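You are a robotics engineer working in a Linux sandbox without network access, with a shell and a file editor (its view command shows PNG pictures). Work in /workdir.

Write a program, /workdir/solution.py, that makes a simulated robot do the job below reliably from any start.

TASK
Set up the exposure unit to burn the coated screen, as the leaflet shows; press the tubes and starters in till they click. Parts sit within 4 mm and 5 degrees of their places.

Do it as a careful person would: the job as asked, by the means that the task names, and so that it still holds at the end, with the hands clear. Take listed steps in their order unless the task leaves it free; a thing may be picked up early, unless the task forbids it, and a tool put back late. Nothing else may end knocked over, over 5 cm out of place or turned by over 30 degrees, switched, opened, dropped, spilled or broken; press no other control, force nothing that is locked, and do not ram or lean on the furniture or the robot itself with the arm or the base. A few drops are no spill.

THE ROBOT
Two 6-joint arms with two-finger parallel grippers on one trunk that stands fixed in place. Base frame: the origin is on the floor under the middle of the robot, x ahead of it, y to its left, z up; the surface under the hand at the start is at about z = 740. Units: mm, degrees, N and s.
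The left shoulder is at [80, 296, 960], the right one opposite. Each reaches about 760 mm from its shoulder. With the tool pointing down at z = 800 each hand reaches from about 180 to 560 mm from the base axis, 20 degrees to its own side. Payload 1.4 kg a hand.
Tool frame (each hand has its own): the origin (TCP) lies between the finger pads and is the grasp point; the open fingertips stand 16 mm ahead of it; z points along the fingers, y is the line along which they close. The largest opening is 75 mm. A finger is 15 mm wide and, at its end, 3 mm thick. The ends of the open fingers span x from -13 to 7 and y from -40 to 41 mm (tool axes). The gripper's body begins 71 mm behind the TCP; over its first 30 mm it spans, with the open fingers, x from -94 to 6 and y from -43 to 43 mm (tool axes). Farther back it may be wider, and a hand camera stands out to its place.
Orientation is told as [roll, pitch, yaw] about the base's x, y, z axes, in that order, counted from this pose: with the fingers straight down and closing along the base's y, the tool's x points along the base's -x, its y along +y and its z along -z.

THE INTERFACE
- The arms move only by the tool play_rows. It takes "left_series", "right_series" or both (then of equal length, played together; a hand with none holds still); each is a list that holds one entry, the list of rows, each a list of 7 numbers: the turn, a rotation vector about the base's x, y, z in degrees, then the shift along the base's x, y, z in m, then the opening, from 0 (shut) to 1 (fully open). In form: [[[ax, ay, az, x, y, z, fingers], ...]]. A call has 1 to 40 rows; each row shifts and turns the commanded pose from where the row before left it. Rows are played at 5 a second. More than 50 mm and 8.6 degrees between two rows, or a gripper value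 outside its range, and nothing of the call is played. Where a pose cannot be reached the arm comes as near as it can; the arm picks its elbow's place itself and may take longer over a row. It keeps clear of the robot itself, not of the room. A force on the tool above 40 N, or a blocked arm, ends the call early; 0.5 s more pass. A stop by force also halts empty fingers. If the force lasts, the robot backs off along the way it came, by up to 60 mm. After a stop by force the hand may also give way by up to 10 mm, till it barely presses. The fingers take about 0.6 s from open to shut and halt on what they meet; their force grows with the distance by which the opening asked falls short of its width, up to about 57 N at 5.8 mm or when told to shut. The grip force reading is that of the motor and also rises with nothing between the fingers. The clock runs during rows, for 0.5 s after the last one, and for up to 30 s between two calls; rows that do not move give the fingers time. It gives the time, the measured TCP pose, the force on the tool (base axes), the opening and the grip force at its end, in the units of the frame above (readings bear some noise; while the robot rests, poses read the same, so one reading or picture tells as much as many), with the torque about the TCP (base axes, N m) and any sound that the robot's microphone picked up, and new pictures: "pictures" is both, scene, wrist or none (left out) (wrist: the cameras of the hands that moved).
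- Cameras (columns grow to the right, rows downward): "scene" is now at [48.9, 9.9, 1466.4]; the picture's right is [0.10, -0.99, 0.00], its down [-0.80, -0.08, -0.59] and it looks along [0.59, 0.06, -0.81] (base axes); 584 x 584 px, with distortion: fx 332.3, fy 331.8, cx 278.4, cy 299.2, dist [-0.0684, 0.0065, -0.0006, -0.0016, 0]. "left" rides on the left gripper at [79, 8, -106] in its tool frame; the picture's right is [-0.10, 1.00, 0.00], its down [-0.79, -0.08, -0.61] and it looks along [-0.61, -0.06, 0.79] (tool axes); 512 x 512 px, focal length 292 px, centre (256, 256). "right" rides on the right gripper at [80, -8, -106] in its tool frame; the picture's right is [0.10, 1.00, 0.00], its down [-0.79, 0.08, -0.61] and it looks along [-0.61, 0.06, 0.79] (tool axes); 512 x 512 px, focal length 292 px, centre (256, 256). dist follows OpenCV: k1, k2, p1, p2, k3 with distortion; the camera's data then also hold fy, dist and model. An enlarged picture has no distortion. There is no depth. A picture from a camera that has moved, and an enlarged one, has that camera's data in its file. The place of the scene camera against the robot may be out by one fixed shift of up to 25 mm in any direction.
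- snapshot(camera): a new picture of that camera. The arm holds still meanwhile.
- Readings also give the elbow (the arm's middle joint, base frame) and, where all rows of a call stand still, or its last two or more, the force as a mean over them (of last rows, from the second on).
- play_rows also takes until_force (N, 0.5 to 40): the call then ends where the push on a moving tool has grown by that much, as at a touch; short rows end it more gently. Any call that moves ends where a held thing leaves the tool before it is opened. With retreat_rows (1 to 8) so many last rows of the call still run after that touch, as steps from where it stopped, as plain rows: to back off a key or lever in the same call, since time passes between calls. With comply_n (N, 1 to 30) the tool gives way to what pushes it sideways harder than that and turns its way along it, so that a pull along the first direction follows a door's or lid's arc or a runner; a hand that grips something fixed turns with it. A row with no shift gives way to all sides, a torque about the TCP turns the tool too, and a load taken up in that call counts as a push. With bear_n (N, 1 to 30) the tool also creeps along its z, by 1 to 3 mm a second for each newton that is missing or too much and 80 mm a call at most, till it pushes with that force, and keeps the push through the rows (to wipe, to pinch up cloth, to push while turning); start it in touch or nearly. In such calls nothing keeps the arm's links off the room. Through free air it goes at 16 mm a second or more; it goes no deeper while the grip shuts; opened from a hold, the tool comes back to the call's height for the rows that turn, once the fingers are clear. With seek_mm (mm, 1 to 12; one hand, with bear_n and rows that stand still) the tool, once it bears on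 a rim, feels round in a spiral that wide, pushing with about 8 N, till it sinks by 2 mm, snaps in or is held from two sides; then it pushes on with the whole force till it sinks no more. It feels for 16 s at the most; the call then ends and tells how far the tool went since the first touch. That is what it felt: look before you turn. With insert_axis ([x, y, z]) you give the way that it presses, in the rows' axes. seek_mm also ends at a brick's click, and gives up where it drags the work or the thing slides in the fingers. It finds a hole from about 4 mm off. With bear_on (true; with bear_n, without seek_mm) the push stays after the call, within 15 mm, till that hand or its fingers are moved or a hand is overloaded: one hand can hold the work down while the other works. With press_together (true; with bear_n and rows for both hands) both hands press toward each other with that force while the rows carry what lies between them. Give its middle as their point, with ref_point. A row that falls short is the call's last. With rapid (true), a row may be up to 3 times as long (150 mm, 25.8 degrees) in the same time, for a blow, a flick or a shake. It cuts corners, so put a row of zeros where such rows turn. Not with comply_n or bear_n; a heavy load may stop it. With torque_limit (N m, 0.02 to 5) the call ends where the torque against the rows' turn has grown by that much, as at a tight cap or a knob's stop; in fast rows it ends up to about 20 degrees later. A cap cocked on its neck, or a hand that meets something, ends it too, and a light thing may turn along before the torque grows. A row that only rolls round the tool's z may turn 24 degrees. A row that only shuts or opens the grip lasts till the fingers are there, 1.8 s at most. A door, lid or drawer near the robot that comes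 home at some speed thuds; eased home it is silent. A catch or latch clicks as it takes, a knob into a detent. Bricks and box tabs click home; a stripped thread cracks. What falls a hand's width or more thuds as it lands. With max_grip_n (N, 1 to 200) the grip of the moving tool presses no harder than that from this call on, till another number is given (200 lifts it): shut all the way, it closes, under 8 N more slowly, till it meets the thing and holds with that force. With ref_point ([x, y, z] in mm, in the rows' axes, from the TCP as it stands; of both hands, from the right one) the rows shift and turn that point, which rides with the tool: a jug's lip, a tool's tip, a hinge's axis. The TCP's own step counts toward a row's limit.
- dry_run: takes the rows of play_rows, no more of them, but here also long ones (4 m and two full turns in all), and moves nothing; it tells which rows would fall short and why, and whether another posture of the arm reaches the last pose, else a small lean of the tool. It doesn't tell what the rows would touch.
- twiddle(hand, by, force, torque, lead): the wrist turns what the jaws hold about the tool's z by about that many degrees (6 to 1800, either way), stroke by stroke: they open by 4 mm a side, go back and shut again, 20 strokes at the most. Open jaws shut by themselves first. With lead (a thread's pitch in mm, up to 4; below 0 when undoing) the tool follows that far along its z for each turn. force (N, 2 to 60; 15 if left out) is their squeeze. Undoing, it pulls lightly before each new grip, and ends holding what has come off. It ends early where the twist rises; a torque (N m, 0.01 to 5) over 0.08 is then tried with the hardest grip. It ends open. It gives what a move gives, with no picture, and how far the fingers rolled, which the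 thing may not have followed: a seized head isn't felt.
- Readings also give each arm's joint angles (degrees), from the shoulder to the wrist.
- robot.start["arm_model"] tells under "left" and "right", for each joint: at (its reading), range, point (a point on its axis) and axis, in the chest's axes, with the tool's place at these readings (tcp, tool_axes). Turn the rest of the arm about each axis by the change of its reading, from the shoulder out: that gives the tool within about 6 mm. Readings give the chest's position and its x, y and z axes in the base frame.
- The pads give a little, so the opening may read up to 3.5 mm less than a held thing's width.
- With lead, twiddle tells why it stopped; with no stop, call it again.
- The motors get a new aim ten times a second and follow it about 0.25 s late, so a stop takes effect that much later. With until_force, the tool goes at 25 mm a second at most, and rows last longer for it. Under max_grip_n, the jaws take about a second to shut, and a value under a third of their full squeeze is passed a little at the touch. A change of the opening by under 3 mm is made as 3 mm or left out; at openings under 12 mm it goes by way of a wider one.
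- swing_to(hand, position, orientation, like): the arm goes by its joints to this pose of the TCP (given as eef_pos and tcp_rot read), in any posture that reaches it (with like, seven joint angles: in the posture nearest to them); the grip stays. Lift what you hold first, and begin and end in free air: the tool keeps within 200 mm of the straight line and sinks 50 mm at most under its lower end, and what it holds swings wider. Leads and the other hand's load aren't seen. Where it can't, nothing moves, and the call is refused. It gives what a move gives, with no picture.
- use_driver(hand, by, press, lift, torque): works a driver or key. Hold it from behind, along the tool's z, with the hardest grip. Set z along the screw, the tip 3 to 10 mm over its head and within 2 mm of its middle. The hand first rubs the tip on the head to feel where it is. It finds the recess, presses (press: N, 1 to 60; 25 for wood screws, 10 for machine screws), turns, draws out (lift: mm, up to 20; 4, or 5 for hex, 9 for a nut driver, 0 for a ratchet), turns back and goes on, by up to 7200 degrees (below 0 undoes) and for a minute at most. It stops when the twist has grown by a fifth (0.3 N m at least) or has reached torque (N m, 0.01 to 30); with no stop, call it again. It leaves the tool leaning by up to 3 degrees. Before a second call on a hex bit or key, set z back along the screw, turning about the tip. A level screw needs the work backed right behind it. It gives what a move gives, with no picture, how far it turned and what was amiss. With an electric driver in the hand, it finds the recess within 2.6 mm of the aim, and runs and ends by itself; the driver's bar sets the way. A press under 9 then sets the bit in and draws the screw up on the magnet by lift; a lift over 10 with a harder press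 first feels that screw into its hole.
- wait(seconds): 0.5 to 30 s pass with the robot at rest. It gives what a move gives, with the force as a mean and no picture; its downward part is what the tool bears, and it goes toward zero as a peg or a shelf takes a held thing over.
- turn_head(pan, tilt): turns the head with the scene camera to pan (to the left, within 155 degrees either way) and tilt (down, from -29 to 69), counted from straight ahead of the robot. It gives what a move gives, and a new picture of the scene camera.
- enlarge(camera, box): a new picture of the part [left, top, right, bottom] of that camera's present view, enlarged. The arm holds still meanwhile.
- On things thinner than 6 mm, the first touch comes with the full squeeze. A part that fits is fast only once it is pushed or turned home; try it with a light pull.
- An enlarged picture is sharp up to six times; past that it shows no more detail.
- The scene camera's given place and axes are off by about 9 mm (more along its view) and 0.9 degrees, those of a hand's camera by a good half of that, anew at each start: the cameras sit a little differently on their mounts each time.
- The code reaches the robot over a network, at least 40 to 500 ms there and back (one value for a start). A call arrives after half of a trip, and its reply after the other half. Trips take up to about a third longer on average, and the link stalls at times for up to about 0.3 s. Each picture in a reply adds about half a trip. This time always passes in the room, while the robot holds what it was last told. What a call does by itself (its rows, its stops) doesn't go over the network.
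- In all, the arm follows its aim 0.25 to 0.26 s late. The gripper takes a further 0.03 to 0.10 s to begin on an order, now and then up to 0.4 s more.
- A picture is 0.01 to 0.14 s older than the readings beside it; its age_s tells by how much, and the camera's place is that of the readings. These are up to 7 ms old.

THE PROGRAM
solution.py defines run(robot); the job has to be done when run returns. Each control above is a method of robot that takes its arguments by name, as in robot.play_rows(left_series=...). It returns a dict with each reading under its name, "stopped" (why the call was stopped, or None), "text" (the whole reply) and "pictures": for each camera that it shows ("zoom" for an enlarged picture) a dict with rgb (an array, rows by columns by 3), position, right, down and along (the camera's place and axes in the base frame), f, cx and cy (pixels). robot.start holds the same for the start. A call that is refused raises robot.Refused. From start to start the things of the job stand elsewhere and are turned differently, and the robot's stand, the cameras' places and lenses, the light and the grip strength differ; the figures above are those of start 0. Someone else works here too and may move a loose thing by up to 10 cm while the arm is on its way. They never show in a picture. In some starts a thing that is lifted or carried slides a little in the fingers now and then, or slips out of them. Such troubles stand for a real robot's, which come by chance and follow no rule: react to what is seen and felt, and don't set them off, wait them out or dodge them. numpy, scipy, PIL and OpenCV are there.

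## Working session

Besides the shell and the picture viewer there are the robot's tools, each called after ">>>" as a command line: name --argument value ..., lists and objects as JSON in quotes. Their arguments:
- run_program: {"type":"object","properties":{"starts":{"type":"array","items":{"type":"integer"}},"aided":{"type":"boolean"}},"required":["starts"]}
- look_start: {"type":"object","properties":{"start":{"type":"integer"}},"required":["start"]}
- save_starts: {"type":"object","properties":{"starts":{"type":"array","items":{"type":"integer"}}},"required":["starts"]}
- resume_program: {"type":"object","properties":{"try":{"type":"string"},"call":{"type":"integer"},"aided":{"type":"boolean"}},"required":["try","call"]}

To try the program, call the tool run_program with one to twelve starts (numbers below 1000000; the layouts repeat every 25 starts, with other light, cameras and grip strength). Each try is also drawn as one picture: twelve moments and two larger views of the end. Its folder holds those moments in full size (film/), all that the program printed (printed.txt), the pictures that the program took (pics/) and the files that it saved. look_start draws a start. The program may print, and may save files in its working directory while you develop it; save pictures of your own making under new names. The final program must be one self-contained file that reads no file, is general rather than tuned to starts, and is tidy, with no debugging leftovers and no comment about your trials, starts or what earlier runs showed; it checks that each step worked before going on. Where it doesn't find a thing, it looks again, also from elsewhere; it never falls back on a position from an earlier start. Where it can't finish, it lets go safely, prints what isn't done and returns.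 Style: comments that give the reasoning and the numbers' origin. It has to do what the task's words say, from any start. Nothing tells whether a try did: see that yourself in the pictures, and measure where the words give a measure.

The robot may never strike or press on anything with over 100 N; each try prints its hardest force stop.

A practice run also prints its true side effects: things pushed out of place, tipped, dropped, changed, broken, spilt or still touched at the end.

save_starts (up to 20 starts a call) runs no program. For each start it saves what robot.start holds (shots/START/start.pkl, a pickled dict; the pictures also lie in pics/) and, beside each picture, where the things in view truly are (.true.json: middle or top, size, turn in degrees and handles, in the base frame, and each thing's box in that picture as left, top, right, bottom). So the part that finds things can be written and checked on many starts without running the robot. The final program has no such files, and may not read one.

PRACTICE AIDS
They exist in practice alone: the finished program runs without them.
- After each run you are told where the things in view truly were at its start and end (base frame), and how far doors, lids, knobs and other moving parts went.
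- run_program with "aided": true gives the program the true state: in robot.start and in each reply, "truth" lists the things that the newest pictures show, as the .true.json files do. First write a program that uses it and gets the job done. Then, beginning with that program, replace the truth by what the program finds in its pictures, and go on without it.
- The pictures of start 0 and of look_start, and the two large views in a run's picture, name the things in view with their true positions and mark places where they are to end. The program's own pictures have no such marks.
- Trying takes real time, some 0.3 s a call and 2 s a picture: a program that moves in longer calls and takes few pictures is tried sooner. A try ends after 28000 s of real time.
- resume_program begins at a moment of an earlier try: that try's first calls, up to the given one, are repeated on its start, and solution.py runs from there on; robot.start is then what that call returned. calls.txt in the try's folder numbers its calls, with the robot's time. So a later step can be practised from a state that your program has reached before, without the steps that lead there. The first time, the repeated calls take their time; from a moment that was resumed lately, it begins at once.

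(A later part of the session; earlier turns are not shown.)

```bash
cd /workdir && cat src/80_planning.py
```

```text
# ------------------------------------------------------------------------------------------------
# Planning: which arm takes a thing by which grip, where it is put down on the way to be gripped
# anew, and how high the hand travels.
# ------------------------------------------------------------------------------------------------

HOVER = 50  # mm between a grip or a seat and the place from which the hand looks and closes in
LIFT = 22  # mm that a thing is lifted straight up before it is carried, and held over its guides
GAPE, CROOKED_GAPE = 10, 46  # how much wider than a thing the fingers open for it
REGRIP = 4  # the cost of putting a thing down on the way; a plain, easy move costs about 2
LENS = np.array([79, 0, -106])  # where a hand's camera is on the tool
FAIR = 3  # a seat that costs more needs the arm well stretched and the hand leaning by some 30 degrees


def backed(T, distance):
    """The tool drawn back between its own axis and the vertical, in the plane of its pads."""
    x, z = T[..., :3, 0], T[..., :3, 2]
    return pose(p=distance * unit(unit(x * x[..., 2:] + z * z[..., 2:]) - z)) @ T


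def strain(arm, T):
    """The cost of poses near a joint's stop or the arm's full stretch; infinite beyond them."""
    angles, spare = arm.angles_for(T)
    margin = np.minimum(angles - LOWEST, HIGHEST - angles).min(-1)
    margin = np.minimum(margin, 75 + arm.side * angles[..., 0])  # farther across it would meet the other arm
    rear = T[..., :3, :] @ (105, 0, -119, 1)  # the corner of the hand's camera, which must keep off the robot's stand
    free = (margin > 2) & (spare > 7) & ((rear[..., 0] > 178) | (rear[..., 2] > 908))
    return np.where(free, 2 * np.exp(-margin.clip(0) / 6) + 8 * np.exp(-spare.clip(0) / 12), np.inf)


def grip_costs(arms, kind, P, bodies, seat=False, crooked=None):
    """The cost [arm, grip] of holding a thing at P, and which of its like turns gives that cost.

    Without bodies only level ground is minded, which is much quicker. `crooked` turns the grips.
    At a seat, the hand's camera should look from above, for it cannot judge distance as finely.
    """
    tools = P @ kind.alike @ (kind.grips if crooked is None else crooked @ kind.grips)[:, None]
    lean = angle_between(tools[..., :3, 2], -Z)
    g, s = np.nonzero(lean < 66)
    T = tools[g, s]
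    cost = (1 + seat) * np.array([strain(arm, T) for arm in arms]) + (lean[g, s] / 40) ** 2 + kind.costs[g] / 2
    cost += seat * (angle_between(T[:, :3, :3] @ LENS, Z) / 72) ** 12
    if kind.round and bodies and not seat:  # a wall of the case may hide so small a thing altogether
        cost += 5 * (clearance(apply(T, np.outer(np.linspace(.15, .8, 9), LENS)), 0, bodies, 1) < 0)
    ground = apply(P, kind.model.corners)[:, 2].min()
    for width in np.unique(kind.widths):
        i = np.flatnonzero(np.isfinite(cost).any(0) & (kind.widths[g] == width))
        apart, shut = hand_points(width + (GAPE if crooked is None else CROOKED_GAPE)), hand_points(width)
        free = (T[i, 2, :3] @ apart[0].T + T[i, 2, 3:] - apart[1]).min(1) - ground
        for (points, room), near in () if bodies is None else ((apart, bodies + [(kind.model, P)]), (shut, bodies)):
            clear = free > -2
            free[clear] = np.minimum(free[clear], clearance(apply(T[i[clear]], points), room, near, 4.5))
        # The soft arm can brush past something by 2 mm, but only if there is no other way.
        cost[:, i] += np.where(free > .5, 4 * np.exp(-free.clip(0, 4.5) / 2), np.where(free > -2, 20 - 2 * free, np.inf))
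    for arm, row in zip(arms, cost):
        i = np.isfinite(row)
        row[i] += .3 * (strain(arm, backed(T[i], HOVER)) + strain(arm, shift(z=LIFT + seat * kind.entry) @ T[i]))
    table = np.full((len(arms), *lean.shape), np.inf, np.float32)
    table[:, g, s] = cost
    return table.min(2), table.argmin(2)


def swivel(grip, degrees):
    """A turn of a thing about the upright line through the fingertips of a grip."""
    tips = pose(p=grip[..., :3, 3] + TIP * grip[..., :3, 2])
    return tips @ turn(Z, degrees) @ inv(tips)


def crooked_costs(arms, P, bodies, costs):
    """Better grips of the film at P, and their turns.

    Its bar often lies far off and across the arm, where the hand cannot lean along it to reach.
    But the film is so light that fingers which come down crooked swing it round as they close.
    """
    twists, sheet = np.zeros(costs.shape), FILM.filling[FILM.filling[:, 2] == 0] + 5 * Z
    for twist in (-50, -35, -20, 20, 35, 50):
        cost = grip_costs(arms, FILM, P, bodies, crooked=swivel(FILM.grips, twist))[0] + 1 + abs(twist) / 25
        for g in np.flatnonzero((cost < costs).any(0)):
            swept = apply(P @ swivel(FILM.grips[g], np.linspace(0, twist, 9)[1:]), sheet)
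            cost[:, g] += 0 if clearance(swept, 0, bodies, 5).min() > 3 else np.inf
        twists[cost < costs] = twist
        costs = np.minimum(cost, costs)
    return costs, twists


class Ground:
    """A map, at 2 mm a cell, of how far each place on the table is from what lies there."""

    def __init__(self, world, thing):
        def distance(things):
            free = np.ones((500, 750), np.uint8)
            for corners in things:
                cv2.fillConvexPoly(free, cv2.convexHull(np.stack(self.cell(corners)[::-1], -1)), 0)
            return 2 * (cv2.distanceTransform(free, cv2.DIST_L2, 5) - cv2.distanceTransform(1 - free, cv2.DIST_L2, 5))

        self.edge = world.edge
        self.boards = distance(apply(board.pose(), board.model.corners) for board in world.boards)
        cradles = [apply(board.pose(), points) for board in world.boards for *_, points in board.model.solids[1:]]
        self.free = distance([apply(T, model.corners) for model, T in world.bodies(thing, *world.boards)]
                             + cradles + [block(0, world.edge + 5, -750, 750, 0, 0)])

    @staticmethod
    def cell(points):
        return np.int32(np.clip(points[..., 0] / 2, 0, 499)), np.int32(np.clip(points[..., 1] / 2 + 375, 0, 749))

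    def spots(self, kind, rests):
        """Poses in which a thing would lie level and clear of others: well on a board, or off both."""
        grid = np.stack(np.meshgrid(np.arange(240, 701, 20), np.arange(-560, 561, 20), TABLE), -1).reshape(-1, 3)
        inside = -self.boards[self.cell(grid)]
        poses = pose(p=grid + np.outer(inside > 0, 9 * Z))[:, None] @ rests
        cells = self.cell(apply(poses, kind.filling))
        level = (inside[:, None] > 35) | (self.boards[cells].min(-1) > 18)
        safe = grid[:, :1] > self.edge + 70 * kind.round  # it may roll a little
        return poses[level & safe & (self.free[cells].min(-1) > 20)]


class Leg:
    """One move of a thing. hold and approach are the tool's pose on it, after and before the fingers close."""

    def __init__(self, arm, thing, hold, twist, width, target, last, cost):
        self.arm, self.thing, self.hold, self.width = arm, thing, hold, width
        self.approach, self.opening = swivel(hold, twist) @ hold, width + (CROOKED_GAPE if twist else GAPE)
        self.target, self.last, self.cost = target, last, cost
        # To put a round thing on the table its grip is known well enough, and seen end on it would be misjudged.
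        self.delicate = last or not thing.kind.round
        self.origin, self.returns = None, 0  # where the thing was taken from, and the tries to put it back there
        self.unladen = None  # the arm's lag before it took the load


def settled(world, thing):
    """The pose of a thing, raised if it was measured as lying a little in the table or a board."""
    boards = [(board.model, board.pose()) for board in world.boards]
    return shift(z=-clearance(apply(thing.pose(), thing.model.corners), 0, boards, 0)) @ thing.pose()


def plan(world, thing, goal, whim=0.):
    """The first leg of the cheapest way to the goal, by way of up to two places on the table.

    whim scatters the costs of the grips, so that what has failed is not simply done again.
    """
    kind, bodies = thing.kind, world.bodies(thing)

    def weigh(P, bodies):
        return [table.ravel() for table in grip_costs(world.arms, kind, P, bodies, P is goal)]

    places = [settled(world, thing), goal]
    costs, turns = (list(column) for column in zip(*(weigh(P, bodies) for P in places)))
    twists = np.zeros(len(costs[0]))
    if kind is FILM:
        costs[0], twists = (table.ravel() for table in crooked_costs(world.arms, places[0], bodies, costs[0].reshape(2, -1)))
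    costs[0] = costs[0] + whim * world.random.random(len(twists))
    route, total = [], (costs[0] + costs[1]).min()
    if total > REGRIP + 3 and np.isfinite(costs[0]).any() and np.isfinite(costs[1]).any():
        ground = Ground(world, thing)
        for rest in kind.rests:
            for P in world.random.permutation(ground.spots(kind, yawed([rest], 30)))[:240 // len(kind.rests)]:
                for column, entry in zip((places, costs, turns), (P, *weigh(P, None))):
                    column.append(entry)
        costs, checked = np.array(costs, np.float32), {0, 1}
        legs = np.array([(costs + row).min(1) for row in costs]) + REGRIP * (1 - np.eye(len(costs)))
        while True:  # check the places on the best route against all bodies, until it has no unchecked ones
            totals = legs[0][:, None] + np.where(np.eye(len(legs)), 0, legs) + legs[1] - REGRIP
            totals[:2], totals[:, :2] = np.inf, np.inf
            stops = np.unravel_index(totals.argmin(), totals.shape)
            if totals[stops] >= total:
                break
            if checked.issuperset(stops):
                route, total = stops, totals[stops]
                break
            for k in set(stops) - checked:
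                checked.add(k)
                costs[k], turns[k] = weigh(places[k], bodies)
                legs[k] = legs[:, k] = (costs + costs[k]).min(1) + REGRIP
    if not np.isfinite(total):
        return None
    stop = route[0] if len(route) else 1
    best = (costs[0] + costs[stop]).argmin()
    arm, grip = divmod(best, len(kind.grips))
    before, after = (kind.alike[turns[k][best]] for k in (0, stop))
    return Leg(world.arms[arm], thing, before @ kind.grips[grip], twists[best], kind.widths[grip],
               places[stop] @ after @ inv(before), stop == 1, total)


def seats(C):
    """The kind and pose of each part in the finished unit, with the case at C."""
    poses = {CASE: C}
    for kind, below, local in STEPS:
        poses[kind] = poses[below] @ local
        yield kind, poses[kind]


def hardest_seat(world, C, limit=np.inf):
    """The cost of the hardest seat with the case at C; it gives up as soon as that is over the limit."""
    bodies, worst = world.bodies(world.case, *world.parts) + [(CASE.model, C)], 0
    for kind, P in seats(C):
        if worst < limit:
            worst = max(worst, grip_costs(world.arms, kind, P, bodies, True)[0].min())
        bodies.append((kind.model, P))
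    return worst


def rehearse(world, C):
    """The cost of each part's way with the case at C. Round ones always find room to be gripped anew."""
    world, costs = copy.copy(world), []
    world.case, world.parts = world.case.imagined(C), [part for part in world.parts if not part.lost]
    waiting = list(world.parts)
    for kind, P in seats(C):
        for part in [part for part in waiting if part.kind is kind][:1]:
            if kind.round:
                costs.append(grip_costs(world.arms, kind, settled(world, part), world.bodies(part))[0].min())
            else:
                costs.append(leg.cost if (leg := plan(world, part, P)) else np.inf)
            waiting.remove(part)
            world.parts[world.parts.index(part)] = part.imagined(P)
    return np.minimum(costs, 200)


def plan_drag(world):
    """A drag of the case that makes the job easier by more than it costs, or None."""
    C, ground, bodies = world.case.pose(), Ground(world, world.case), world.bodies(world.case)
    hardest, ways = hardest_seat(world, C), rehearse(world, C)
    if hardest < FAIR and (ways < 30).all():
        return None
    best, leg, first = hardest + ways.sum() / 10 - 1, None, grip_costs(world.arms, CASE, C, bodies)[0]
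    for yaw in (0, -12, 12, -25, 25):  # for each turn the place with the easiest seats, at 1 for 200 mm of way
        least, choice = 20, None
        for x, y in itertools.product(range(-20, 181, 20), (0, -20, 20, -40, 40)):
            step = np.array([-x, y, 0, 0, 0, yaw])
            cells = ground.cell(apply(nudge(C, np.linspace(0, step, 8)), CASE.filling))
            room = np.minimum(ground.free[cells], ground.boards[cells]).min(1)
            if step.any() and room[1:].min() > min(room[0] - 3, 12):
                target, effort = nudge(C, step), norm(step * (1, 2, 1, 1, 1, 2)) / 200
                cost = effort + hardest_seat(world, target, least - effort)
                if cost < least and (grips := first + grip_costs(world.arms, CASE, target, bodies)[0]).min() < 20:
                    least, choice = cost, (target, *np.unravel_index(grips.argmin(), grips.shape))
        if choice and (total := least + rehearse(world, choice[0]).sum() / 10) < best:
            target, arm, grip = choice
            best, leg = total, Leg(world.arms[arm], world.case, CASE.grips[grip], 0, CASE.widths[grip], target, True, least)
    return leg


def travel(world, arm, angles):
    """Move an arm by its joints, raised on the way as far as is needed to keep 20 mm off everything."""
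    points, room = hand_points(round(arm.opening if arm.held is None else arm.width))
    if arm.held is not None:
        load = apply(inv(arm.pose()) @ arm.held.pose(), arm.held.kind.filling)
        points, room = np.r_[points, load], np.r_[room, .02 * norm(load, axis=1)]
    bodies, paths = world.bodies(arm.held), []
    for rise in (0, 4, 8, 13, 20, 30, 45):  # degrees of the upper arm, some 8 mm each; the wrist keeps the hand's pitch
        lift = np.array([0, -rise, 0, rise, 0, 0])
        corners = np.array([arm.angles, *np.clip([arm.angles + lift, angles + lift], LOWEST + 2, HIGHEST - 2), angles])
        path = np.vstack([np.linspace(a, b, int((np.abs(b - a) / (3, 3, 3, 5, 5, 7)).max()) + 2)[1:]
                          for a, b in zip(corners, corners[1:]) if (a != b).any()] + [angles])
        free = clearance(apply(arm.pose(angles=np.r_[[arm.angles], path]), points), room, bodies)
        paths.append((min(free[1:].min() - min(free[0], free[-1]) + 1, 0), -rise, path))
        if paths[-1][0] == 0:
            break
    arm.follow(max(paths, key=lambda entry: entry[:2])[2])


def outlooks(world, arms, point, distance):
    """Arms and tool poses that have a point that far ahead: the easiest, and the easiest from another side."""
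    T = (shift(*point) @ turn(Z, np.arange(0, 360, 20))[:, None] @ turn(Y, np.arange(-60, 61, 15)) @ DOWN
         @ shift(z=-distance)).reshape(-1, 4, 4)
    points, room = hand_points(75)
    cost = np.array([strain(arm, T) for arm in arms]) + (angle_between(T[:, :3, 2], -Z) / 40) ** 2
    cost[:, clearance(apply(T, points), room, world.bodies(), 40) < 30] = np.inf
    found = []
    while len(found) < 2 and np.isfinite(cost).any():
        arm, k = np.unravel_index(cost.argmin(), cost.shape)
        found.append((arms[arm], T[k]))
        cost[:, angle_between(T[:, :3, 1], T[k, :3, 1]) < 70] += 5
    return found
```

```bash
cd /workdir && cat src/90_job.py
```

```text
# ------------------------------------------------------------------------------------------------
# The job.
# ------------------------------------------------------------------------------------------------

class Job:
    def __init__(self, robot):
        self.world = World(robot)
        self.pan = robot.start['head pan, tilt'][0]  # the head starts out facing the work
        self.troubles = Trouble, robot.Refused, np.linalg.LinAlgError
        self.seated = []  # the things that are in place, in the order of the steps
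        self.chosen = None  # the thing that is on its way there
        self.drags = 0
        self.leg = None  # from the moment a hand sets out for a thing until it has let go again

    def park(self, *arms):
        """Raise arms out of the scene camera's view and of each other's way."""
        for arm in arms:
            angles = np.array([20. * arm.side, -15, -20, -10, 0, 0])
            if np.abs(angles - arm.angles).max() > 10:
                travel(self.world, arm, angles)

    def go(self, arm, T):
        self.park(*(other for other in self.world.arms if other is not arm))
        travel(self.world, arm, arm.angles_for(T)[0])

    def watch(self, arms, thing, *more):
        """Look at a thing from close by, and then from another side; tells each time whether it was seen."""
        middle = apply(thing.pose(), [thing.model.middle])[0]
        for arm, T in outlooks(self.world, arms, middle, 60 + thing.model.radius / 2):
            arm.open(75)
            self.go(arm, T)
            yield self.world.look(arm, *more, thing)[-1]

    def inspect(self, thing):
        thing.lost = thing.lost or not any(self.watch(self.world.arms, thing))

    def review(self):
        """A part that jams may lift or shift what lies under it. Such steps count as undone."""
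        while self.seated and not self.seated[-1].clicked and not any(self.watch(self.world.arms, self.seated[-1])):
            top = self.seated.pop()
            top.carrier, top.lost = None, True

    def overviews(self):
        """Overhead views: by the head at three angles, and then by the hands over the case and all the table."""
        world = self.world
        for pan, tilt in ((0, 58), (18, 64), (-18, 52)):
            self.park(*world.arms)
            yield world.head, world.overview(self.pan + pan, tilt)
        if not world.boards[0].lost:
            spots = [(world.case.pose()[:2, 3], 2)]
            spots += [((world.edge + x, y), 1) for x in (330, 130) for y in (0, -250, 250, -450, 450)]
            for spot, sides in spots:
                for arm, T in outlooks(world, world.arms, (*spot, TABLE), 190)[:sides]:
                    arm.open(75)
                    self.go(arm, T)
                    region = np.repeat(spot, 2) + (-170, 170, -170, 170)
                    yield arm, overhead([arm.picture(block(*region, TABLE, TABLE + 1))], arm.camera(), region)

    def search(self):
        """Find all that is lost, and make sure of each find from close by."""
        world, views = self.world, self.overviews()
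        while (lost := world.lost()) and (view := next(views, None)):
            world.survey(*view)
            if world.case in lost and not world.case.lost:  # it is large and crisp, and so shows the arms' errors best
                world.case.lost = not any([seen for arm in world.arms for seen in self.watch([arm], world.case)])
            for thing in sorted(set(lost) & set(world.things(world.case)), key=lambda thing: -thing.pose()[1, 3]):
                self.inspect(thing)
        if world.case.lost:
            raise Trouble('the case cannot be found')

    def grip(self, leg):
        """Close the fingers on a thing. Gives False if it no longer lies as the leg was planned for."""
        world, arm, thing, planned = self.world, leg.arm, leg.thing, leg.thing.pose()
        self.leg = leg
        arm.open(leg.opening)
        self.go(arm, backed(planned @ leg.approach, HOVER))
        for distances in ((22,), (12, 5, 0)):
            if not world.look(arm, thing)[0]:
                raise Trouble(f'the {thing.kind.name} is not where it was')
            if displacement(thing.kind, thing.pose(), planned) > 5:
                self.let_go()
                return False
            for distance in distances:  # short steps, each of which makes up for the last one's miss
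                arm.move(backed(thing.pose() @ leg.approach, distance))
        for _ in range(2):  # friction may hold the hand up, and at their very tips the fingers have no hold
            if gap(arm.pose(), thing.pose() @ leg.approach)[2] > 1:
                arm.move(thing.pose() @ leg.approach)
        arm.shut(thing.kind.squeeze)
        if not -4.5 < arm.width - leg.width < 2:
            raise Trouble(f'the fingers missed the {thing.kind.name}')
        return True

    def lift(self):
        leg, arm, thing = self.leg, self.leg.arm, self.leg.thing
        leg.origin, leg.unladen = (arm.pose(), apply(thing.pose(), thing.model.corners)[:, 2].min()), arm.lag
        thing.put(thing.pose() @ leg.approach @ inv(leg.hold), spread(1.5, 1.5, 1.5, 2, 2, 2), arm)
        arm.held, thing.lifted = thing, True
        for height in (LIFT, LIFT + 10):  # the first move shows how far the arm sags under the load
            arm.move(shift(z=height) @ leg.origin[0])
        if leg.delicate:
            self.world.look(arm, thing)

    def let_go(self, T=None):
        """Open the fingers and draw back. A held thing is left at T."""
        arm, opening = self.leg.arm, self.leg.opening
        if arm.held:
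            arm.held.put(T, spread(2, 2, 2, 2, 2, 2))
        arm.held, start = None, arm.pose()
        arm.open(opening)
        self.leg = None
        for distance in (20, HOVER):
            arm.move(backed(start, distance), free=distance > 20)

    def lower(self, support):
        """Bring the held thing down on its target, which may be a seat on a support."""
        world, leg, arm, thing, kind = self.world, self.leg, self.leg.arm, self.leg.thing, self.leg.thing.kind
        supports, entry = ([*dict.fromkeys((world.case, support))], kind.entry) if support else ([], 0)
        local = inv(support.pose()) @ leg.target if support else None

        def target(height=0):
            return shift(z=height) @ (support.pose() @ local if support else leg.target)

        def goal(height):
            return target(height) @ inv(thing.pose()) @ arm.pose()

        self.go(arm, goal(entry + LIFT))
        for _ in range(3):
            seen = world.look(arm, *supports, thing)[:-1] if leg.delicate else []
            arm.move(goal(entry + 13))
            if support and not any(seen + world.look(arm, *supports, thing)[:-1]):
                raise Trouble(f'the place for the {kind.name} cannot be seen')
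            points, room = hand_points(round(arm.width))
            if clearance(apply(goal(0), points), room, world.bodies(thing)) < -3 or strain(arm, goal(0)) == np.inf:
                raise Trouble(f'the {kind.name} has slid too far in the fingers')
            # Friction holds the arm back by some 3 mm either way, so it is lined up on the way down only.
            for height in entry + np.array([9, 5.5, 2.5]):
                arm.move(goal(height))
                if displacement(kind, thing.pose(), target(), (1, 1, 0)) < 1.3:
                    break
            for height in np.linspace(entry, -3, int(entry / 5) + 2):
                arm.move(goal(height), 10, free=False)
                if gap(arm.pose(), goal(height))[2] > 7:
                    break
            if support:
                self.feel(goal(0))
            if not support or self.press(goal(0)):
                arm.lag = leg.unladen  # else the arm would spring away as it opens
                arm.move(shift(z=-1) @ arm.pose(), 10, free=False)
                return self.let_go(target())
            arm.move(goal(entry + LIFT))
        raise Trouble(f'the {kind.name} does not go in')

    def feel(self, T):
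        """While the hand is held up above T, bear lightly on the thing and rub in widening circles, turning to and fro.

        The soft arm slides only what rubs very little, and friction takes up 3 mm of each circle.
        They end on opposite sides, so what the ends miss on average is how far the hand has crept.
        """
        arm, thing, lead = self.leg.arm, self.leg.thing, np.zeros(6)
        middle = apply(inv(arm.pose()) @ thing.pose(), [thing.model.middle])[0]
        circle = [np.array([np.cos(a), np.sin(a), 0, 0, 0, .5 * (not thing.kind.round)]) for a in np.radians(range(0, 360, 45))]
        for radius in (2, -2, 4, -4, 5, -5, 6, -6, 8, -8):
            miss = gap(T, arm.pose())
            if -miss[2] < thing.kind.home - 1 or thing.clicked:
                break
            lead += .4 * miss * LEVEL_STEP
            force = 1.3 if -miss[2] > thing.kind.entry - 3 else 2.5
            arm.send([arm.bearing(nudge(shift(z=-miss[2]) @ T, lead + radius * point), force, middle) for point in circle], 20)

    def press(self, T):
        """Tell whether the held thing is home; one that clicks is pressed harder and harder until it does."""
        arm, thing = self.leg.arm, self.leg.thing
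        if not thing.kind.clicks:
            miss = gap(T, arm.pose())
            return -miss[2] < thing.kind.home and norm(miss[:2]) < 6
        for force in (6, 9, 12, 16, 20, 24, 28, 32, 36):  # the robot would stop at 40 N
            if thing.clicked or force > 6 and gap(arm.pose(), T)[2] > 4:
                break
            with contextlib.suppress(Blocked):
                arm.push(T, force)
        with contextlib.suppress(Blocked):
            arm.push(T, 0)
        return thing.clicked

    def carry(self, leg, support):
        """Make one leg. Tells whether the thing has been heard or seen to be in its seat on the support."""
        world, arm, thing = self.world, leg.arm, leg.thing
        local = inv(support.pose()) @ leg.target
        if not self.grip(leg):
            return False
        self.lift()
        self.lower(support if leg.last else None)
        if not leg.last:
            if not world.look(arm, thing)[0]:
                self.inspect(thing)
            return False
        if thing.clicked:
            return True
        supports, seen = [*dict.fromkeys((world.case, support))], False
        for sight in itertools.chain([world.look(arm, *supports, thing)[-1]], self.watch(world.arms, thing, *supports)):
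            seen |= sight
            if sight and displacement(thing.kind, thing.pose(), support.pose() @ local) < 4:
                return True
        thing.lost = not seen
        raise Trouble(f'the {thing.kind.name} does not lie in its place')

    def drag(self, leg):
        """Slide the case by its wall. Each short step leans harder by what the last one fell short."""
        arm, case = leg.arm, leg.thing
        if self.grip(leg):
            start, before, lead = arm.pose(), case.pose(), np.zeros(6)
            way = gap(leg.target @ inv(before) @ start, start) * LEVEL_STEP
            for part in np.minimum(1, np.arange(1, stride(way) / 8 + 4) * 8 / stride(way)):
                arm.move(nudge(start, part * way + lead), 8, free=False)
                lead += part * way - gap(arm.pose(), start) * LEVEL_STEP
            arm.move(arm.pose(), 8, free=False)
            case.put(nudge(before, gap(arm.pose() @ inv(start) @ before, before) * LEVEL_STEP), spread(8, 8, .1, .05, .05, 5))
            self.let_go()
            self.inspect(case)

    def empty_hand(self):
        """End a leg that went wrong. What is still loose in the fingers goes back to where it was taken from."""
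        arm, thing = self.leg.arm, self.leg.thing
        arm.send([arm.aim(arm.angles)], rest=3)
        if arm.held and not thing.clicked and self.leg.returns < 2:
            self.leg.returns += 1
            T, ground = self.leg.origin
            lowest = apply(T @ inv(arm.pose()) @ thing.pose(), thing.model.corners)[:, 2].min()
            T = shift(z=max(ground - lowest, 0)) @ T
            arm.move(shift(z=thing.kind.entry + LIFT) @ arm.pose(), free=False)
            self.go(arm, shift(z=LIFT) @ T)
            for height in (10, 4, -2):
                arm.move(shift(z=height) @ T, free=height > 5)
        self.let_go(thing.pose())

    def attempt(self, action, *arguments):
        """Repeat an action until it is done, setting things right after each trouble."""
        failures, suspects = 0, []
        for _ in range(20):
            try:
                if self.leg:
                    suspects = [self.leg.thing, self.world.case]
                    self.empty_hand()
                while suspects:
                    self.inspect(suspects.pop())
                    if not suspects:
                        self.review()
                if action(*arguments, failures):
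                    return
            except self.troubles as trouble:
                print('Trying again:', trouble)
                failures += 1
                if failures == 8:
                    break
        raise Trouble('it went wrong too often')

    def prepare(self, failures):
        """Find everything, and bring the case within easy reach."""
        self.search()
        leg = plan_drag(self.world) if failures < 3 and self.drags < 3 else None
        if leg:
            self.drags += 1
            self.drag(leg)
        return not leg

    def advance(self, failures):
        """Make one more leg toward the next step; tells whether that has completed it."""
        world, (kind, below, local) = self.world, STEPS[len(self.seated)]
        support = next(thing for thing in (world.case, *self.seated) if thing.kind is below)
        if not (self.chosen and self.chosen.clicked):
            self.search()
            if any(thing.lifted for thing in world.lost()):  # it may lie just where the next one is to go
                raise Trouble(f'the {kind.name} that was in the hand cannot be found')
            things = [thing for thing in world.things(*self.seated) if thing.kind is kind]
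            legs = []
            for group in ([thing for thing in things if thing.lifted], things):  # first what may lie in the others' way
                legs = legs or [leg for thing in group if (leg := plan(world, thing, support.pose() @ local, failures))]
            if not legs:
                raise Trouble(f'there is no {kind.name} that can be brought to its place')
            leg = min(legs, key=lambda leg: leg.cost)
            self.chosen = leg.thing
            if not self.carry(leg, support):
                return False
        self.chosen.put(support.pose() @ local, spread(1, 1, .2, .2, .2, .6), support)
        self.seated.append(self.chosen)
        self.chosen = None
        return True

    def work(self):
        for arm in self.world.arms:
            self.world.calibrate_camera(arm)
        self.attempt(self.prepare)
        while len(self.seated) < len(STEPS):
            self.attempt(self.advance)

    def rest(self, failures):
        self.park(*self.world.arms)
        return True


def run(robot):
    job = Job(robot)
    for action in (job.work, lambda: job.attempt(job.rest)):
        try:
            action()
        except job.troubles as trouble:
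            print('Giving up:', trouble)
    left = [kind.name for kind, _, _ in STEPS[len(job.seated):]]
    print('Not put in: ' + ', '.join(left) if left else 'The exposure unit is set up.')
```

```bash
cd /workdir && cat src/35_kinds.py src/30_shapes.py
```

```text
# ------------------------------------------------------------------------------------------------
# Kinds of things: how each may lie, which turns leave it as it was, and how it can be gripped.
# ------------------------------------------------------------------------------------------------

def grips(points, up, closing, width, depths, leans=range(-70, 71, 10), cost=0.):
    """Grips as (pose of the tool on the thing, width, cost).

    The fingers close along `closing`, either way round, and may lean about that line, for there
    their pads stay flat on the thing. The tips pass a point by one of the depths; the first point
    and the first depth are the best.
    """
    found = []
    for (i, point), (j, depth), lean, y in itertools.product(enumerate(points), enumerate(depths), leans,
                                                             (closing, -closing)):
        z = rot(y * lean) @ -up
        found.append((pose(np.c_[np.cross(y, z), y, z], point + z * (depth - TIP)), width, cost + .5 * (i > 0) + .5 * j))
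    return found


class Kind:
    """rests are (pose on level ground at the origin, the range of yaws that look different)."""

    def __init__(self, name, solids, rests, alike=(np.eye(4),), ways=(), entry=0., squeeze=57, clicks=False):
        self.name, self.model, self.rests, self.alike = name, Model(solids), rests, np.array(alike)
        self.entry = entry  # how far above its seat it first meets what guides it in
        self.home = 3 if clicks else max(3, entry / 4)  # how far above its seat it may seem to be when it is in
        self.squeeze, self.clicks, self.round = squeeze, clicks, len(alike) > 2
        self.grips, self.widths, self.costs = (np.array([way[k] for way in ways]) for k in range(3))
        low, high = self.model.corners.min(0), self.model.corners.max(0)
        axes = [np.linspace(a, b, int((b - a) / 22) + 2) for a, b in zip(low, high)]
        self.filling = np.stack(np.meshgrid(*axes), -1).reshape(-1, 3)  # points all through its box
        self.core = (low + high) / 2 + np.r_[[(0, 0, 0)], .6 * (self.model.corners - (low + high) / 2)]  # and well inside it


def yawed(rests, step, tilts=(np.eye(4),)):
    """The rests, tilted in these ways and turned in steps of about so many degrees."""
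    return np.concatenate([turn(Z, np.linspace(0, span, int(np.ceil(span / step)) or 1, endpoint=False))
                           @ tilt @ rest for rest, span in rests for tilt in tilts])


LEVEL, LYING, FLIPPED = np.eye(4), turn(Y, 90), turn(Y, 180)
HALF_TURN, SPINS = turn(Z, [0, 180]), turn(Z, np.arange(0, 360, 15))
AROUND = range(-130, 131, 5)  # leans from the axis of a round thing, from over its top to beyond its side

CASE = Kind('case', case_solids(), [(LEVEL, 360)],
            ways=[way for wall, across in ((108, X), (-108, X), (84, Y), (-84, Y))
                  for way in grips([wall * across + 46 * Z], Z, across, 12, (10,))])
DECK = Model([(block(-200, 170, -470, 470, 600, 900), 'clear')]  # the robot's own stand, with the room that it keeps
             + mirrored([(lathe([(80, 900), (80, 1100)], 60, 300), 'clear')], Y))
WALL, LAUNDRY = (Model([(block(0, 1000, 0, y, TABLE, TABLE + z), 'clear')]) for y, z in ((300, 800), (-300, 65)))
LEAFLET = Kind('leaflet', leaflet_solids(), [])
BOARD, LAMP_BOARD = Kind('board', board_solids(), []), Kind('lamp board', lamp_board_solids(), [])
TUBE = Kind('tube', tube_solids(), [(shift(z=8) @ LYING, 180)], np.r_[SPINS, SPINS @ FLIPPED],
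            grips([(0, 0, 0), (0, 0, -25), (0, 0, 25)], X, Y, 16, (5.5, 3.5))[::2], entry=17.3, squeeze=30, clicks=True)
STARTER = Kind('starter', starter_solids(), [(shift(z=18), 0), (shift(z=10.5) @ LYING, 360), (shift(z=18) @ FLIPPED, 0)],
               SPINS, grips([(0, 0, 8), (0, 0, 2)], Z, Y, 21, (8, 5), AROUND)[::2]
               + grips([(0, 0, 0)], X, Z, 36, (5,), (0,), cost=2), entry=9, squeeze=40, clicks=True)
GLASS = Kind('glass', glass_solids(), [(LEVEL, 360)], entry=9,
             ways=[way for x in (-93.7, 93.7) for way in grips([(x, 0, 19)], Z, X, 21.5, (12, 9))
                   + grips([(x, 0, 19)], Z, Y, 9.6, (12, 9), cost=1)])
FILM = Kind('film', film_solids(), [(LEVEL, 360)], entry=16, squeeze=25,
            ways=grips([(x, 56, 7) for x in (0, -20, 20, -40, 40)], Z, Y, 14, (4, 1, -2)))
SCREEN = Kind('screen', screen_solids(), [(LEVEL, 180)], HALF_TURN, entry=10,
              ways=grips([(0, 47, 12), (-20, 47, 12), (20, 47, 12)], Z, Y, 16, (7, 4))
              + grips([(67, 0, 12), (67, -18, 12), (67, 18, 12)], Z, X, 16, (7, 4), cost=.5))
PAD = Kind('pad', pad_solids(), [(LEVEL, 180)], HALF_TURN, entry=18.4,
           ways=grips([(0, 0, 37)], Z, X, 12, (9, 6)) + grips([(0, 0, 37)], Z, Y, 50, (9, 6), cost=.5)
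           + [way for closing in rot(np.outer(range(0, 180, 30), Z)) @ X
              for way in grips([(37, 0, 34)], Z, closing, 8, (6,), cost=4)])
WEIGHT = Kind('weight', weight_solids(), [(shift(z=18), 0), (shift(z=18) @ LYING, 180)], np.r_[SPINS, SPINS @ FLIPPED],
              grips([(0, 0, 3)], Z, Y, 36, (13, 9), range(-90, 91, 5))[::2], entry=14.2)
PARTS = {GLASS: 1, FILM: 1, SCREEN: 1, PAD: 1, TUBE: 3, STARTER: 3, WEIGHT: 2}  # large ones first

# The leaflet's steps: what goes in, on what, and where on that.
STEPS = ([(TUBE, CASE, shift(TUBE_X, y, 28) @ LYING) for y in ROWS]
         + [(STARTER, CASE, shift(SOCKET_X, y, 30)) for y in ROWS]
         + [(GLASS, CASE, shift(z=56)), (FILM, GLASS, shift(0, 12, 4)), (SCREEN, GLASS, shift(0, -2, 4.6)),
            (PAD, SCREEN, shift(z=1.6))] + [(WEIGHT, PAD, shift(x, 0, 42.8)) for x in (-37, 37)])


def displacement(kind, A, B, axes=(1, 1, 1)):
    """How far, along these axes, the corners of a thing at A are from where they would be at B."""
    corners = kind.model.corners * (Z if kind.round else 1)  # of a round thing, only the axis
    return norm((apply(A @ kind.alike, corners) - apply(B, corners)) * axes, axis=-1).max(1).min()
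# ------------------------------------------------------------------------------------------------
# The things of the job, with sizes measured in close pictures. Flat things have their origin in
# the middle of the underside and their back toward +y; round ones have it in their centre and
# their axis along z.
# ------------------------------------------------------------------------------------------------

TABLE = 740.
ROWS = (-45, 0, 45)  # y of the lamps in the case
TUBE_X, SOCKET_X = -24, 78


def corner_guides(x, y, length, thickness, bottom, top):
    """Four black angles around a rectangle of half sizes x and y, with a lead-in of 2 mm."""
    def section(inner):
        outer = inner + thickness
        return [(outer, bottom), (inner, bottom), (inner, top - 2), (inner + 2, top), (outer, top)]
    return mirrored([(prism('x', x + thickness - length, x + thickness, section(y)), 'black'),
                     (prism('y', y + thickness - length, y + thickness, section(x)), 'black')], X, Y)


def case_solids():
    solids = [(block(-102, 102, -78, 78, 0, 8), 'floor'), (block(-30, 30, -88, -80, 56, 56.2), 'yellow')]
    solids += mirrored([(block(-114, 114, 78, 90, 0, 56), 'blue', 1.2)], Y)
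    solids += mirrored([(block(102, 114, -78, 78, 0, 56), 'blue', 1.2)], X)
    solids += corner_guides(109, 85, 30, 5, 56, 65)
    clip = mirrored([(prism('x', 54, 62, [(11.2, 8), (8.2, 8), (8.2, 28.1), (10.7, 30), (11.2, 30)]), 'white')], Y)
    clip += [(block(54, 62, -8.2, 8.2, 8, 20), 'white'),
             (prism('y', -11, 11, [(69.5, 8), (75.5, 8), (75.5, 37.3), (71.5, 37.3), (69.5, 35.3)]), 'white')]
    socket = [(lathe([(15, 8), (15, 21)]), 'black'), (lathe([(11, 21), (11, 21.05)]), 'hole')]
    for y in ROWS:
        solids += placed(mirrored(clip, X), shift(TUBE_X, y)) + placed(socket, shift(SOCKET_X, y))
    return solids


def glass_solids():
    tab_and_pin = [(block(83, 104.5, -4.8, 4.8, 4, 29.6), 'black', 1.5),
                   (lathe([(3, 4), (3, 18.5), (1.5, 20)], 35, 68, 16), 'mirror')]
    return ([(block(-103, 103, -79, 79, 0, 4), 'clear')] + mirrored([(block(-108, 108, 79, 84, 0, 4), 'black')], Y)
            + mirrored([(block(103, 108, -79, 79, 0, 4), 'black')] + tab_and_pin, X)
            + placed(corner_guides(75.9, 55.9, 16, 4, 4, 14), shift(y=-2)))


def film_solids():
    return ([(block(-60, 60, -63, 49, 0, .6), 'film'), (block(-55, 55, 49, 63, 0, 12.6), 'orange'),
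             (lathe([(11.25, .6), (11.25, .65)], 0, 2), 'black')]
            + mirrored([(lathe([(3.7, 12.6), (3.7, 12.65)], 35, 56, 16), 'hole')], X))


def screen_solids():
    return ([(block(-59, 59, -39, 39, 0, 1.4), 'purple')] + mirrored([(block(-75, 75, 39, 55, 0, 20), 'beech', 1)], Y)
            + mirrored([(block(59, 75, -39, 39, 0, 20), 'beech', 1)], X))


def pad_solids():
    foam = np.r_[block(-55.7, 55.7, -35.7, 35.7, 0, 0), block(-57.5, 57.5, -37.5, 37.5, 2, 20.3)]
    peg = [(lathe([(4, 24.8), (4, 37.5), (2.5, 39)], 37, 0, 16), 'mirror')]
    return [(foam, 'black'), (block(-57.5, 57.5, -37.5, 37.5, 20.3, 24.8), 'beech', .4),
            (block(-6, 6, -24.8, 24.8, 24.8, 46.8), 'beech', 1.6)] + mirrored(peg, X)


def weight_solids():
    bore = [(lathe([(4.7, 18), (4.7, 18.06)], sides=16), 'hole')]
    return [(lathe([(18, -18), (18, 18)], sides=32), 'mirror')] + mirrored(bore, Z)


def starter_solids():
    return [(lathe([(8.8, -18), (10.5, -16.6), (10.5, 6)]), 'white'), (lathe([(10.5, 6), (10.5, 12)]), 'green'),
            (lathe([(10.5, 12), (10.5, 17.3), (9.1, 18)]), 'white')]


def tube_solids():
    return [(lathe([(7.72, -59.3), (7.72, 59.3)]), 'lamp')] + mirrored([(lathe([(7.9, 59.3), (7.9, 68)]), 'cap')], Z)


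def board_solids():
    return [(block(-150, 150, -170, 170, 0, 9), 'board')]


def lamp_board_solids():
    cradle = [(block(-4, 4, -12, 12, 9, 13), 'cradle')] + mirrored([(block(-4, 4, 9, 12, 13, 21), 'cradle')], Y)
    return board_solids() + [solid for x in (-115, -11) for y in (-142, -94, -46) for solid in placed(cradle, shift(x, y))]


def leaflet_solids():
    """The foot of the leaflet, which leans back, and the room that it takes up with its stand."""
    return [(prism('x', -215, 215, [(0, 0), (3, 0), (23, 100), (20, 100)]), 'white'),
            (prism('x', -215, 215, [(20, 100), (23, 100), (63, 300), (60, 300)]), 'hand'),
            (block(-220, 220, -5, 150, 0, 300), 'clear')]


# A finger as (z, x of its slanting back edge, thickness) in the tool's frame; its straight edge is at x = 6.5.
FINGER = np.array([(16, -7, 2.7), (8, -14, 4.3), (-2, -23, 5.9), (-14, -38, 8.7), (-28, -58, 14.8),
                   (-42, -78, 23), (-55, -97, 31), (-71, -97, 31)])
TIP = FINGER[0, 0]


@functools.cache
def fingertips(width):
    """The outline of the fingers' last 44 mm as their own camera sees it."""
    rings = [[(6.5, width / 2, z), (6.5, width / 2 + thickness, z), (-7.1 - .84 * (TIP - z), width / 2 + thickness, z),
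              (-7.1 - .84 * (TIP - z), width / 2 + .038 * (TIP - z), z)] for z, _, thickness in FINGER[:5]]
    model = Model(mirrored([(np.array(a + b), 'finger') for a, b in zip(rings, rings[1:])], Y))
    z, y = model.edges[..., 2], model.edges[:, :1, 1]
    joint = (z[:, 0] == z[:, 1]) & (z[:, 0] < TIP)
    inner_crease = (model.normals[..., 0] > .9).any(1) & (model.normals[..., 1] * np.sign(y) < -.9).any(1)
    keep = ~joint & ~inner_crease & (model.normals.prod(1).sum(1) < .9)
    model.edges, model.normals, model.rounding = model.edges[keep], model.normals[keep], model.rounding[keep]
    return model


@functools.cache
def hand_model(width):
    """The gripper, a little oversize, as something that hides other things."""
    rings = [block(back - 1, 7, width / 2 - .3, width / 2 + thickness + .7, z + .7, z) for z, back, thickness in FINGER]
    fingers = [(np.vstack(rings[a:b + 1]), 'hand') for a, b in ((0, 2), (2, 3), (3, 4), (4, 7))]
    return Model(mirrored(fingers, Y) + [(block(-96, 12, -48, 48, -170, -66), 'hand')])


@functools.cache
def hand_points(width):
    """Points that stand for the gripper, its camera and the wrist, and the room that each needs."""
    points = []
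    for z in (16, 12, 8, 3, -2, -8, -14, -21, -28, -42, -55):
        back, thickness = (np.interp(-z, -FINGER[:, 0], FINGER[:, k]) for k in (1, 2))
        points += [(x, side * (width / 2 + y), z) for x in np.linspace(6.5, back, min(7, int(3 - back / 7)))
                   for y in (0, thickness) for side in (1, -1)]
    points += [(x, y, z) for x in (6, -44, -94) for y in (-43, -15, 15, 43) for z in (-71, -101)]
    points += [(x, y, z) for x, z in ((89, -98), (69, -114), (105, -119), (40, -110)) for y in (-21, 0, 21)]
    room = .02 * norm(np.array(points) - (0, 0, TIP), axis=1)  # the hand may lean a degree more than is known
    return np.array(points + [(-44, 0, -120), (-44, 0, -166)], float), np.r_[room, 36, 45]
```

```bash
cd /workdir && cat src/60_robot.py
```

```text
# ------------------------------------------------------------------------------------------------
# The robot. Its readings and its cameras' places are off by millimetres and degrees, so one Kalman
# filter holds these errors together with the poses of all things, and every picture corrects both.
# ------------------------------------------------------------------------------------------------

class Belief:
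    def __init__(self):
        self.x, self.P = np.zeros(0), np.zeros((0, 0))

    def add(self, cov):
        """New unknowns; gives their slots in the state."""
        self.x, self.P = np.r_[self.x, np.zeros(len(cov))], block_diag(self.P, cov)
        return np.arange(len(self.x) - len(cov), len(self.x))

    def fade(self, slots, keep, cov):
        """Keep that share of some unknowns and add fresh doubt to them."""
        self.x[slots] *= keep
        self.P[slots] *= keep
        self.P[:, slots] *= keep
        self.P[np.ix_(slots, slots)] += cov

    def expect(self, measure):
        """The pose that measure(state) should have, and its slopes along all unknowns."""
        poses = measure(self.x + .01 * np.eye(len(self.x) + 1, len(self.x), -1))
        return poses[0], gap(poses[1:], poses[0]).T / .01

    def surprise(self, slopes, noise, info, pull):
        """The square of how many standard deviations a measured pose would move what is expected."""
        cov = slopes @ self.P @ slopes.T + noise
        weights = np.linalg.solve(np.eye(6) + info @ cov, pull)
        return weights @ cov @ weights

    def learn(self, slopes, noise, info, pull):
        """Take in a measured pose that comes as normal equations, which may be singular."""
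        gain = self.P @ slopes.T @ inv(np.eye(6) + info @ (slopes @ self.P @ slopes.T + noise))
        self.x = self.x + gain @ pull
        self.P = self.P - gain @ info @ slopes @ self.P
        self.P = (self.P + self.P.T) / 2


class Thing:
    """Something that lies on the table, or rides on a carrier: an arm or another thing."""

    def __init__(self, belief, kind):
        self.belief, self.kind, self.model, self.slots = belief, kind, kind.model, belief.add(np.eye(6))
        self.carrier, self.base, self.lost, self.lifted, self.clicked = None, None, True, False, False

    def put(self, T, cov, carrier=None):
        frame = carrier.pose() if carrier else np.eye(4)
        self.carrier, self.base, self.lost = carrier, inv(frame) @ T, False
        self.belief.fade(self.slots, 0, np.zeros((6, 6)))
        self.doubt(cov)

    def known(self):
        return not self.lost and (not isinstance(self.carrier, Thing) or self.carrier.known())

    def imagined(self, T):
        """A stand-in that lies at T, for planning ahead."""
        twin = copy.copy(self)
        twin.carrier, twin.base = None, nudge(T, -self.belief.x[self.slots])
        return twin

    def doubt(self, cov):
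        cov = self.unspun(cov)
        self.belief.fade(self.slots, 1, turned(cov, self.carrier.pose()[:3, :3].T) if self.carrier else cov)

    def unspun(self, cov):
        """A covariance without the spin of a round thing, which no picture can tell."""
        axis = self.pose()[:3, 2] * self.kind.round
        keep = block_diag(np.eye(3), np.eye(3) - np.outer(axis, axis))
        return keep @ cov @ keep

    def freedom(self):
        """How it may have moved unnoticed: pushed over the table, slid in the fingers, or within its seat."""
        if self.carrier is None:
            return spread(10, 10, 3, 3, 3, 8) if self.kind in PARTS else spread(10, 10, 0, 0, 0, 4)
        return self.unspun(spread(4, 4, 4, 7, 7, 7)) if isinstance(self.carrier, Arm) else spread(1, 1, .1, .1, .1, .7)

    def pose(self, x=None):
        x = self.belief.x if x is None else x
        local = nudge(self.base, x[..., self.slots])
        return self.carrier.pose(x) @ local if self.carrier else local


class Eye:
    """A camera. correction(state) carries its given pose into its true one."""

    def __init__(self, robot, belief, name):
        self.robot, self.belief, self.name = robot, belief, name
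        self.lens = robot.start['pictures'][name]

    def camera(self, view=None):
        """Its true pose, or that of a view made of what it sees now."""
        return self.correction(self.belief.x) @ (view or self).given

    def picture(self, points, margin=0.):
        """A view that is enlarged, up to four times, on the points and so many mm around them."""
        lens, size = self.lens, len(self.lens['rgb'])
        seen = apply(inv(self.camera()), points)
        depth = np.maximum(seen[:, 2:], 30)
        flat = np.clip(seen[:, :2] / depth, -1.2, 1.2)
        k1, k2 = lens.get('dist', (0, 0))[:2]
        squared = (flat ** 2).sum(1, keepdims=True)
        pixels = (lens['cx'], lens['cy']) + lens['f'] * flat * (1 + k1 * squared + k2 * squared ** 2)
        low, high = (pixels - margin * lens['f'] / depth).min(0), (pixels + margin * lens['f'] / depth).max(0)
        low, high = np.clip([low, high], 0, size)
        least = max(size / 8, 56 * lens['f'] / depth.mean())  # no pixel finer than the models are true, 0.2 mm
        half = min(max((high - low).max() / 2, least), size / 2)
        if half > .45 * size:
            return View(self.robot.snapshot(camera=self.name)['pictures'][self.name])
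        middle = np.clip((low + high) / 2, half, size - half)
        box = np.r_[middle - half, middle + half].tolist()
        return View(self.robot.enlarge(camera=self.name, box=box)['pictures']['zoom'])


class Head(Eye):
    def __init__(self, robot, belief):
        super().__init__(robot, belief, 'scene')
        self.given = View(self.lens).given
        self.offset = belief.add(spread(12, 12, 12))  # the one fixed shift of up to 25 mm
        self.mount = belief.add(spread(5, 5, 8, .6, .6, .6))

    def correction(self, x):
        mount = nudge(np.eye(4), x[..., self.mount])
        return pose(p=x[..., self.offset]) @ self.given @ mount @ inv(self.given)

    def face(self, pan, tilt):
        view = View(self.robot.turn_head(pan=float(pan), tilt=float(tilt))['pictures']['scene'])
        self.given = view.given
        return view


class Arm(Eye):
    """An arm with its gripper and camera. It is told true poses, and works out what to command.

    The readings are off mainly by a fixed angle in each joint, the most in the wrist, in such a
    way that the TCP is about right in the middle of the arm's own half of the table. What that
    leaves unexplained is the play: about 1 mm and 0.3 degrees that change as the arm moves on.
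    """
    PLAY = spread(1.2, 1.2, 1.2, .35, .35, .35)
    STIFFNESS = np.array([80, 80, 80, 10, 10, 10])  # N m per radian: force readings over the joints' lag

    def __init__(self, robot, belief, name):
        super().__init__(robot, belief, name)
        self.side = 1 if name == 'left' else -1
        self.middle = inverse(self.side, shift(420, 250 * self.side, 800) @ DOWN)[0]
        self.zeros = belief.add(spread(1, 1, 1.3, 2.7, 1.7, 2.4))
        self.offset = belief.add(spread(4, 4, 4))
        self.mount = belief.add(spread(3.5, 3.5, 5, .35, .35, .35))
        self.play = belief.add(self.PLAY)
        self.reading = self.command = self.read(robot.start)
        self.seat = inv(self.reading) @ View(self.lens).given  # of the camera on the tool
        self.lag = np.zeros(6)  # of the joints behind their command, in free air
        self.adrift = False  # whether the robot has changed the command, which is then known only roughly
        self.opening, self.held = 75., None
        self.note(robot.start)

    def read(self, reply):
        R = Rotation.from_euler('xyz', reply[self.name + '_tcp_rot'], degrees=True).as_matrix()
        return pose(R @ DOWN[:3, :3], reply[self.name + '_eef_pos'])

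    def note(self, reply):
        """Take over the readings of a reply; the play is new after some 150 mm or 40 degrees."""
        before, self.reading = self.reading, self.read(reply)
        step = gap(self.reading, before)
        keep = np.exp(-(1 + norm(step[:3])) / 150 - norm(step[3:]) / 40)
        self.belief.fade(self.play, keep, (1 - keep ** 2) * self.PLAY)
        self.angles, self.given = inverse(self.side, self.reading)[0], self.reading @ self.seat
        self.width, self.force = reply[self.name + '_width'], np.array(reply[self.name + '_force'])
        if self.held and self.held.kind.clicks and 'snap' in reply['text'].partition('heard:')[2]:
            self.held.clicked = True

    def drift(self, x):
        """The shift that goes with the joints' errors."""
        erring = forward(self.side, self.middle + x[..., self.zeros])
        return x[..., self.offset] + x[..., self.play[:3]] + forward(self.side, self.middle)[:3, 3] - erring[..., :3, 3]

    def pose(self, x=None, angles=None):
        """The tool's true pose, now or at other readings of the joints."""
        x = self.belief.x if x is None else x
        T = forward(self.side, (self.angles if angles is None else angles) + x[..., self.zeros])
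        return nudge(T, np.concatenate([self.drift(x), x[..., self.play[3:]]], -1))

    def angles_for(self, T):
        """What the joints read when the tool truly is at T, and the reach to spare there."""
        x = self.belief.x
        angles, spare = inverse(self.side, nudge(T, -np.r_[self.drift(x), x[self.play[3:]]]))
        return angles - x[self.zeros], spare

    def correction(self, x):
        return self.pose(x) @ self.seat @ nudge(np.eye(4), x[..., self.mount]) @ inv(self.given)

    def send(self, commands, speed=45, rest=0, **options):
        """Move the command through these poses, so many mm a row, and stay for some rows."""
        rows = []
        for command in commands:
            step, self.command = gap(command, self.command), command
            count = int(stride(step) / speed) + 1
            rows += [np.r_[step[3:] / count, step[:3] / count / 1000, self.opening / 75].tolist()] * count
        rows += [[0.] * 6 + [self.opening / 75]] * rest
        for i in range(0, len(rows), 40):
            reply = self.robot.play_rows(**{self.name + '_series': [rows[i:i + 40]]}, **options)
            self.note(reply)
            short = commands and 'out of reach' in reply['text']
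            if reply['stopped'] or short:  # a stop sets the command to what is read just then, which a load shifts by 20 mm
                self.command, self.adrift = self.reading, True
            if self.held and self.width < 3:
                self.held.lost, self.held = True, None
                raise Trouble(f'something has slipped out of the {self.name} hand')
            if reply['stopped'] or short:
                raise Blocked(f'the {self.name} arm ' + ('was stopped' if reply['stopped'] else 'fell short'))

    def aim(self, angles):
        """The command for these readings of the joints; it leads by what they lagged before."""
        return forward(self.side, np.clip(angles + self.lag, LOWEST + 1, HIGHEST - 1))

    def levers(self, angles, point=(0, 0, 0)):
        """How a point on the tool shifts with each joint, in m per radian."""
        places = apply(forward(self.side, angles + .01 * np.eye(7, 6, -1)), [point])[:, 0]
        return (places[1:] - places[0]) / np.radians(10)

    def follow(self, angles, speed=45, free=True):
        """Go through these readings of the joints. Where that ends in free air, the lag is measured anew."""
        self.send(list(self.aim(angles)), speed)
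        if not free:
            return
        if np.abs(self.levers(self.angles) @ self.force).max() > 7:  # friction and the heaviest part read as 4.5 N m
            raise Blocked(f'the {self.name} arm is held up')
        if self.adrift:  # the arm itself shows best where its command is
            self.send([], rest=1)
            self.command, self.adrift = self.aim(self.angles), False
            self.send([self.aim(angles[-1])], speed)
        self.lag = inverse(self.side, self.command)[0] - self.angles

    def move(self, T, speed=20, free=True):
        self.follow([self.angles_for(T)[0]], speed, free)

    def bearing(self, T, force, point=(0, 0, 0)):
        """The command to bear straight down at T: each soft joint is to go on by the angle that gives its torque."""
        angles = self.angles_for(T)[0]
        return self.aim(angles - np.degrees(self.levers(angles, point)[:, 2] * force / self.STIFFNESS))

    def push(self, T, force):
        """Bear down at T, in single rapid rows; this may end as Blocked.

        The command leads by 4 to 10 mm for each newton. The robot takes three rows without headway,
        or a lead of 120 mm, for a blocked arm; it then eases off, but has pressed for half a second.
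        """
        lead = stride(gap(self.bearing(T, 20), self.bearing(T, 0))) / 20
        if force * lead > 105:
            self.send([self.bearing(T, 105 / lead)], 149, rapid=True)
        self.send([self.bearing(T, min(force, 245 / lead))], 149, rapid=True)

    def open(self, width):
        """The fingers need 0.6 s for their whole way and may start 0.5 s late."""
        if abs(min(width, 75) - self.opening) >= 3:
            self.opening = float(min(width, 75))
            self.send([], rest=3)

    def shut(self, squeeze):
        self.opening = 0.
        self.send([], rest=6, max_grip_n=squeeze)


class Trouble(Exception):
    """A step has gone wrong in a way that a fresh look and another try may mend."""


class Blocked(Trouble):
    """An arm has met something that does not give way."""
```

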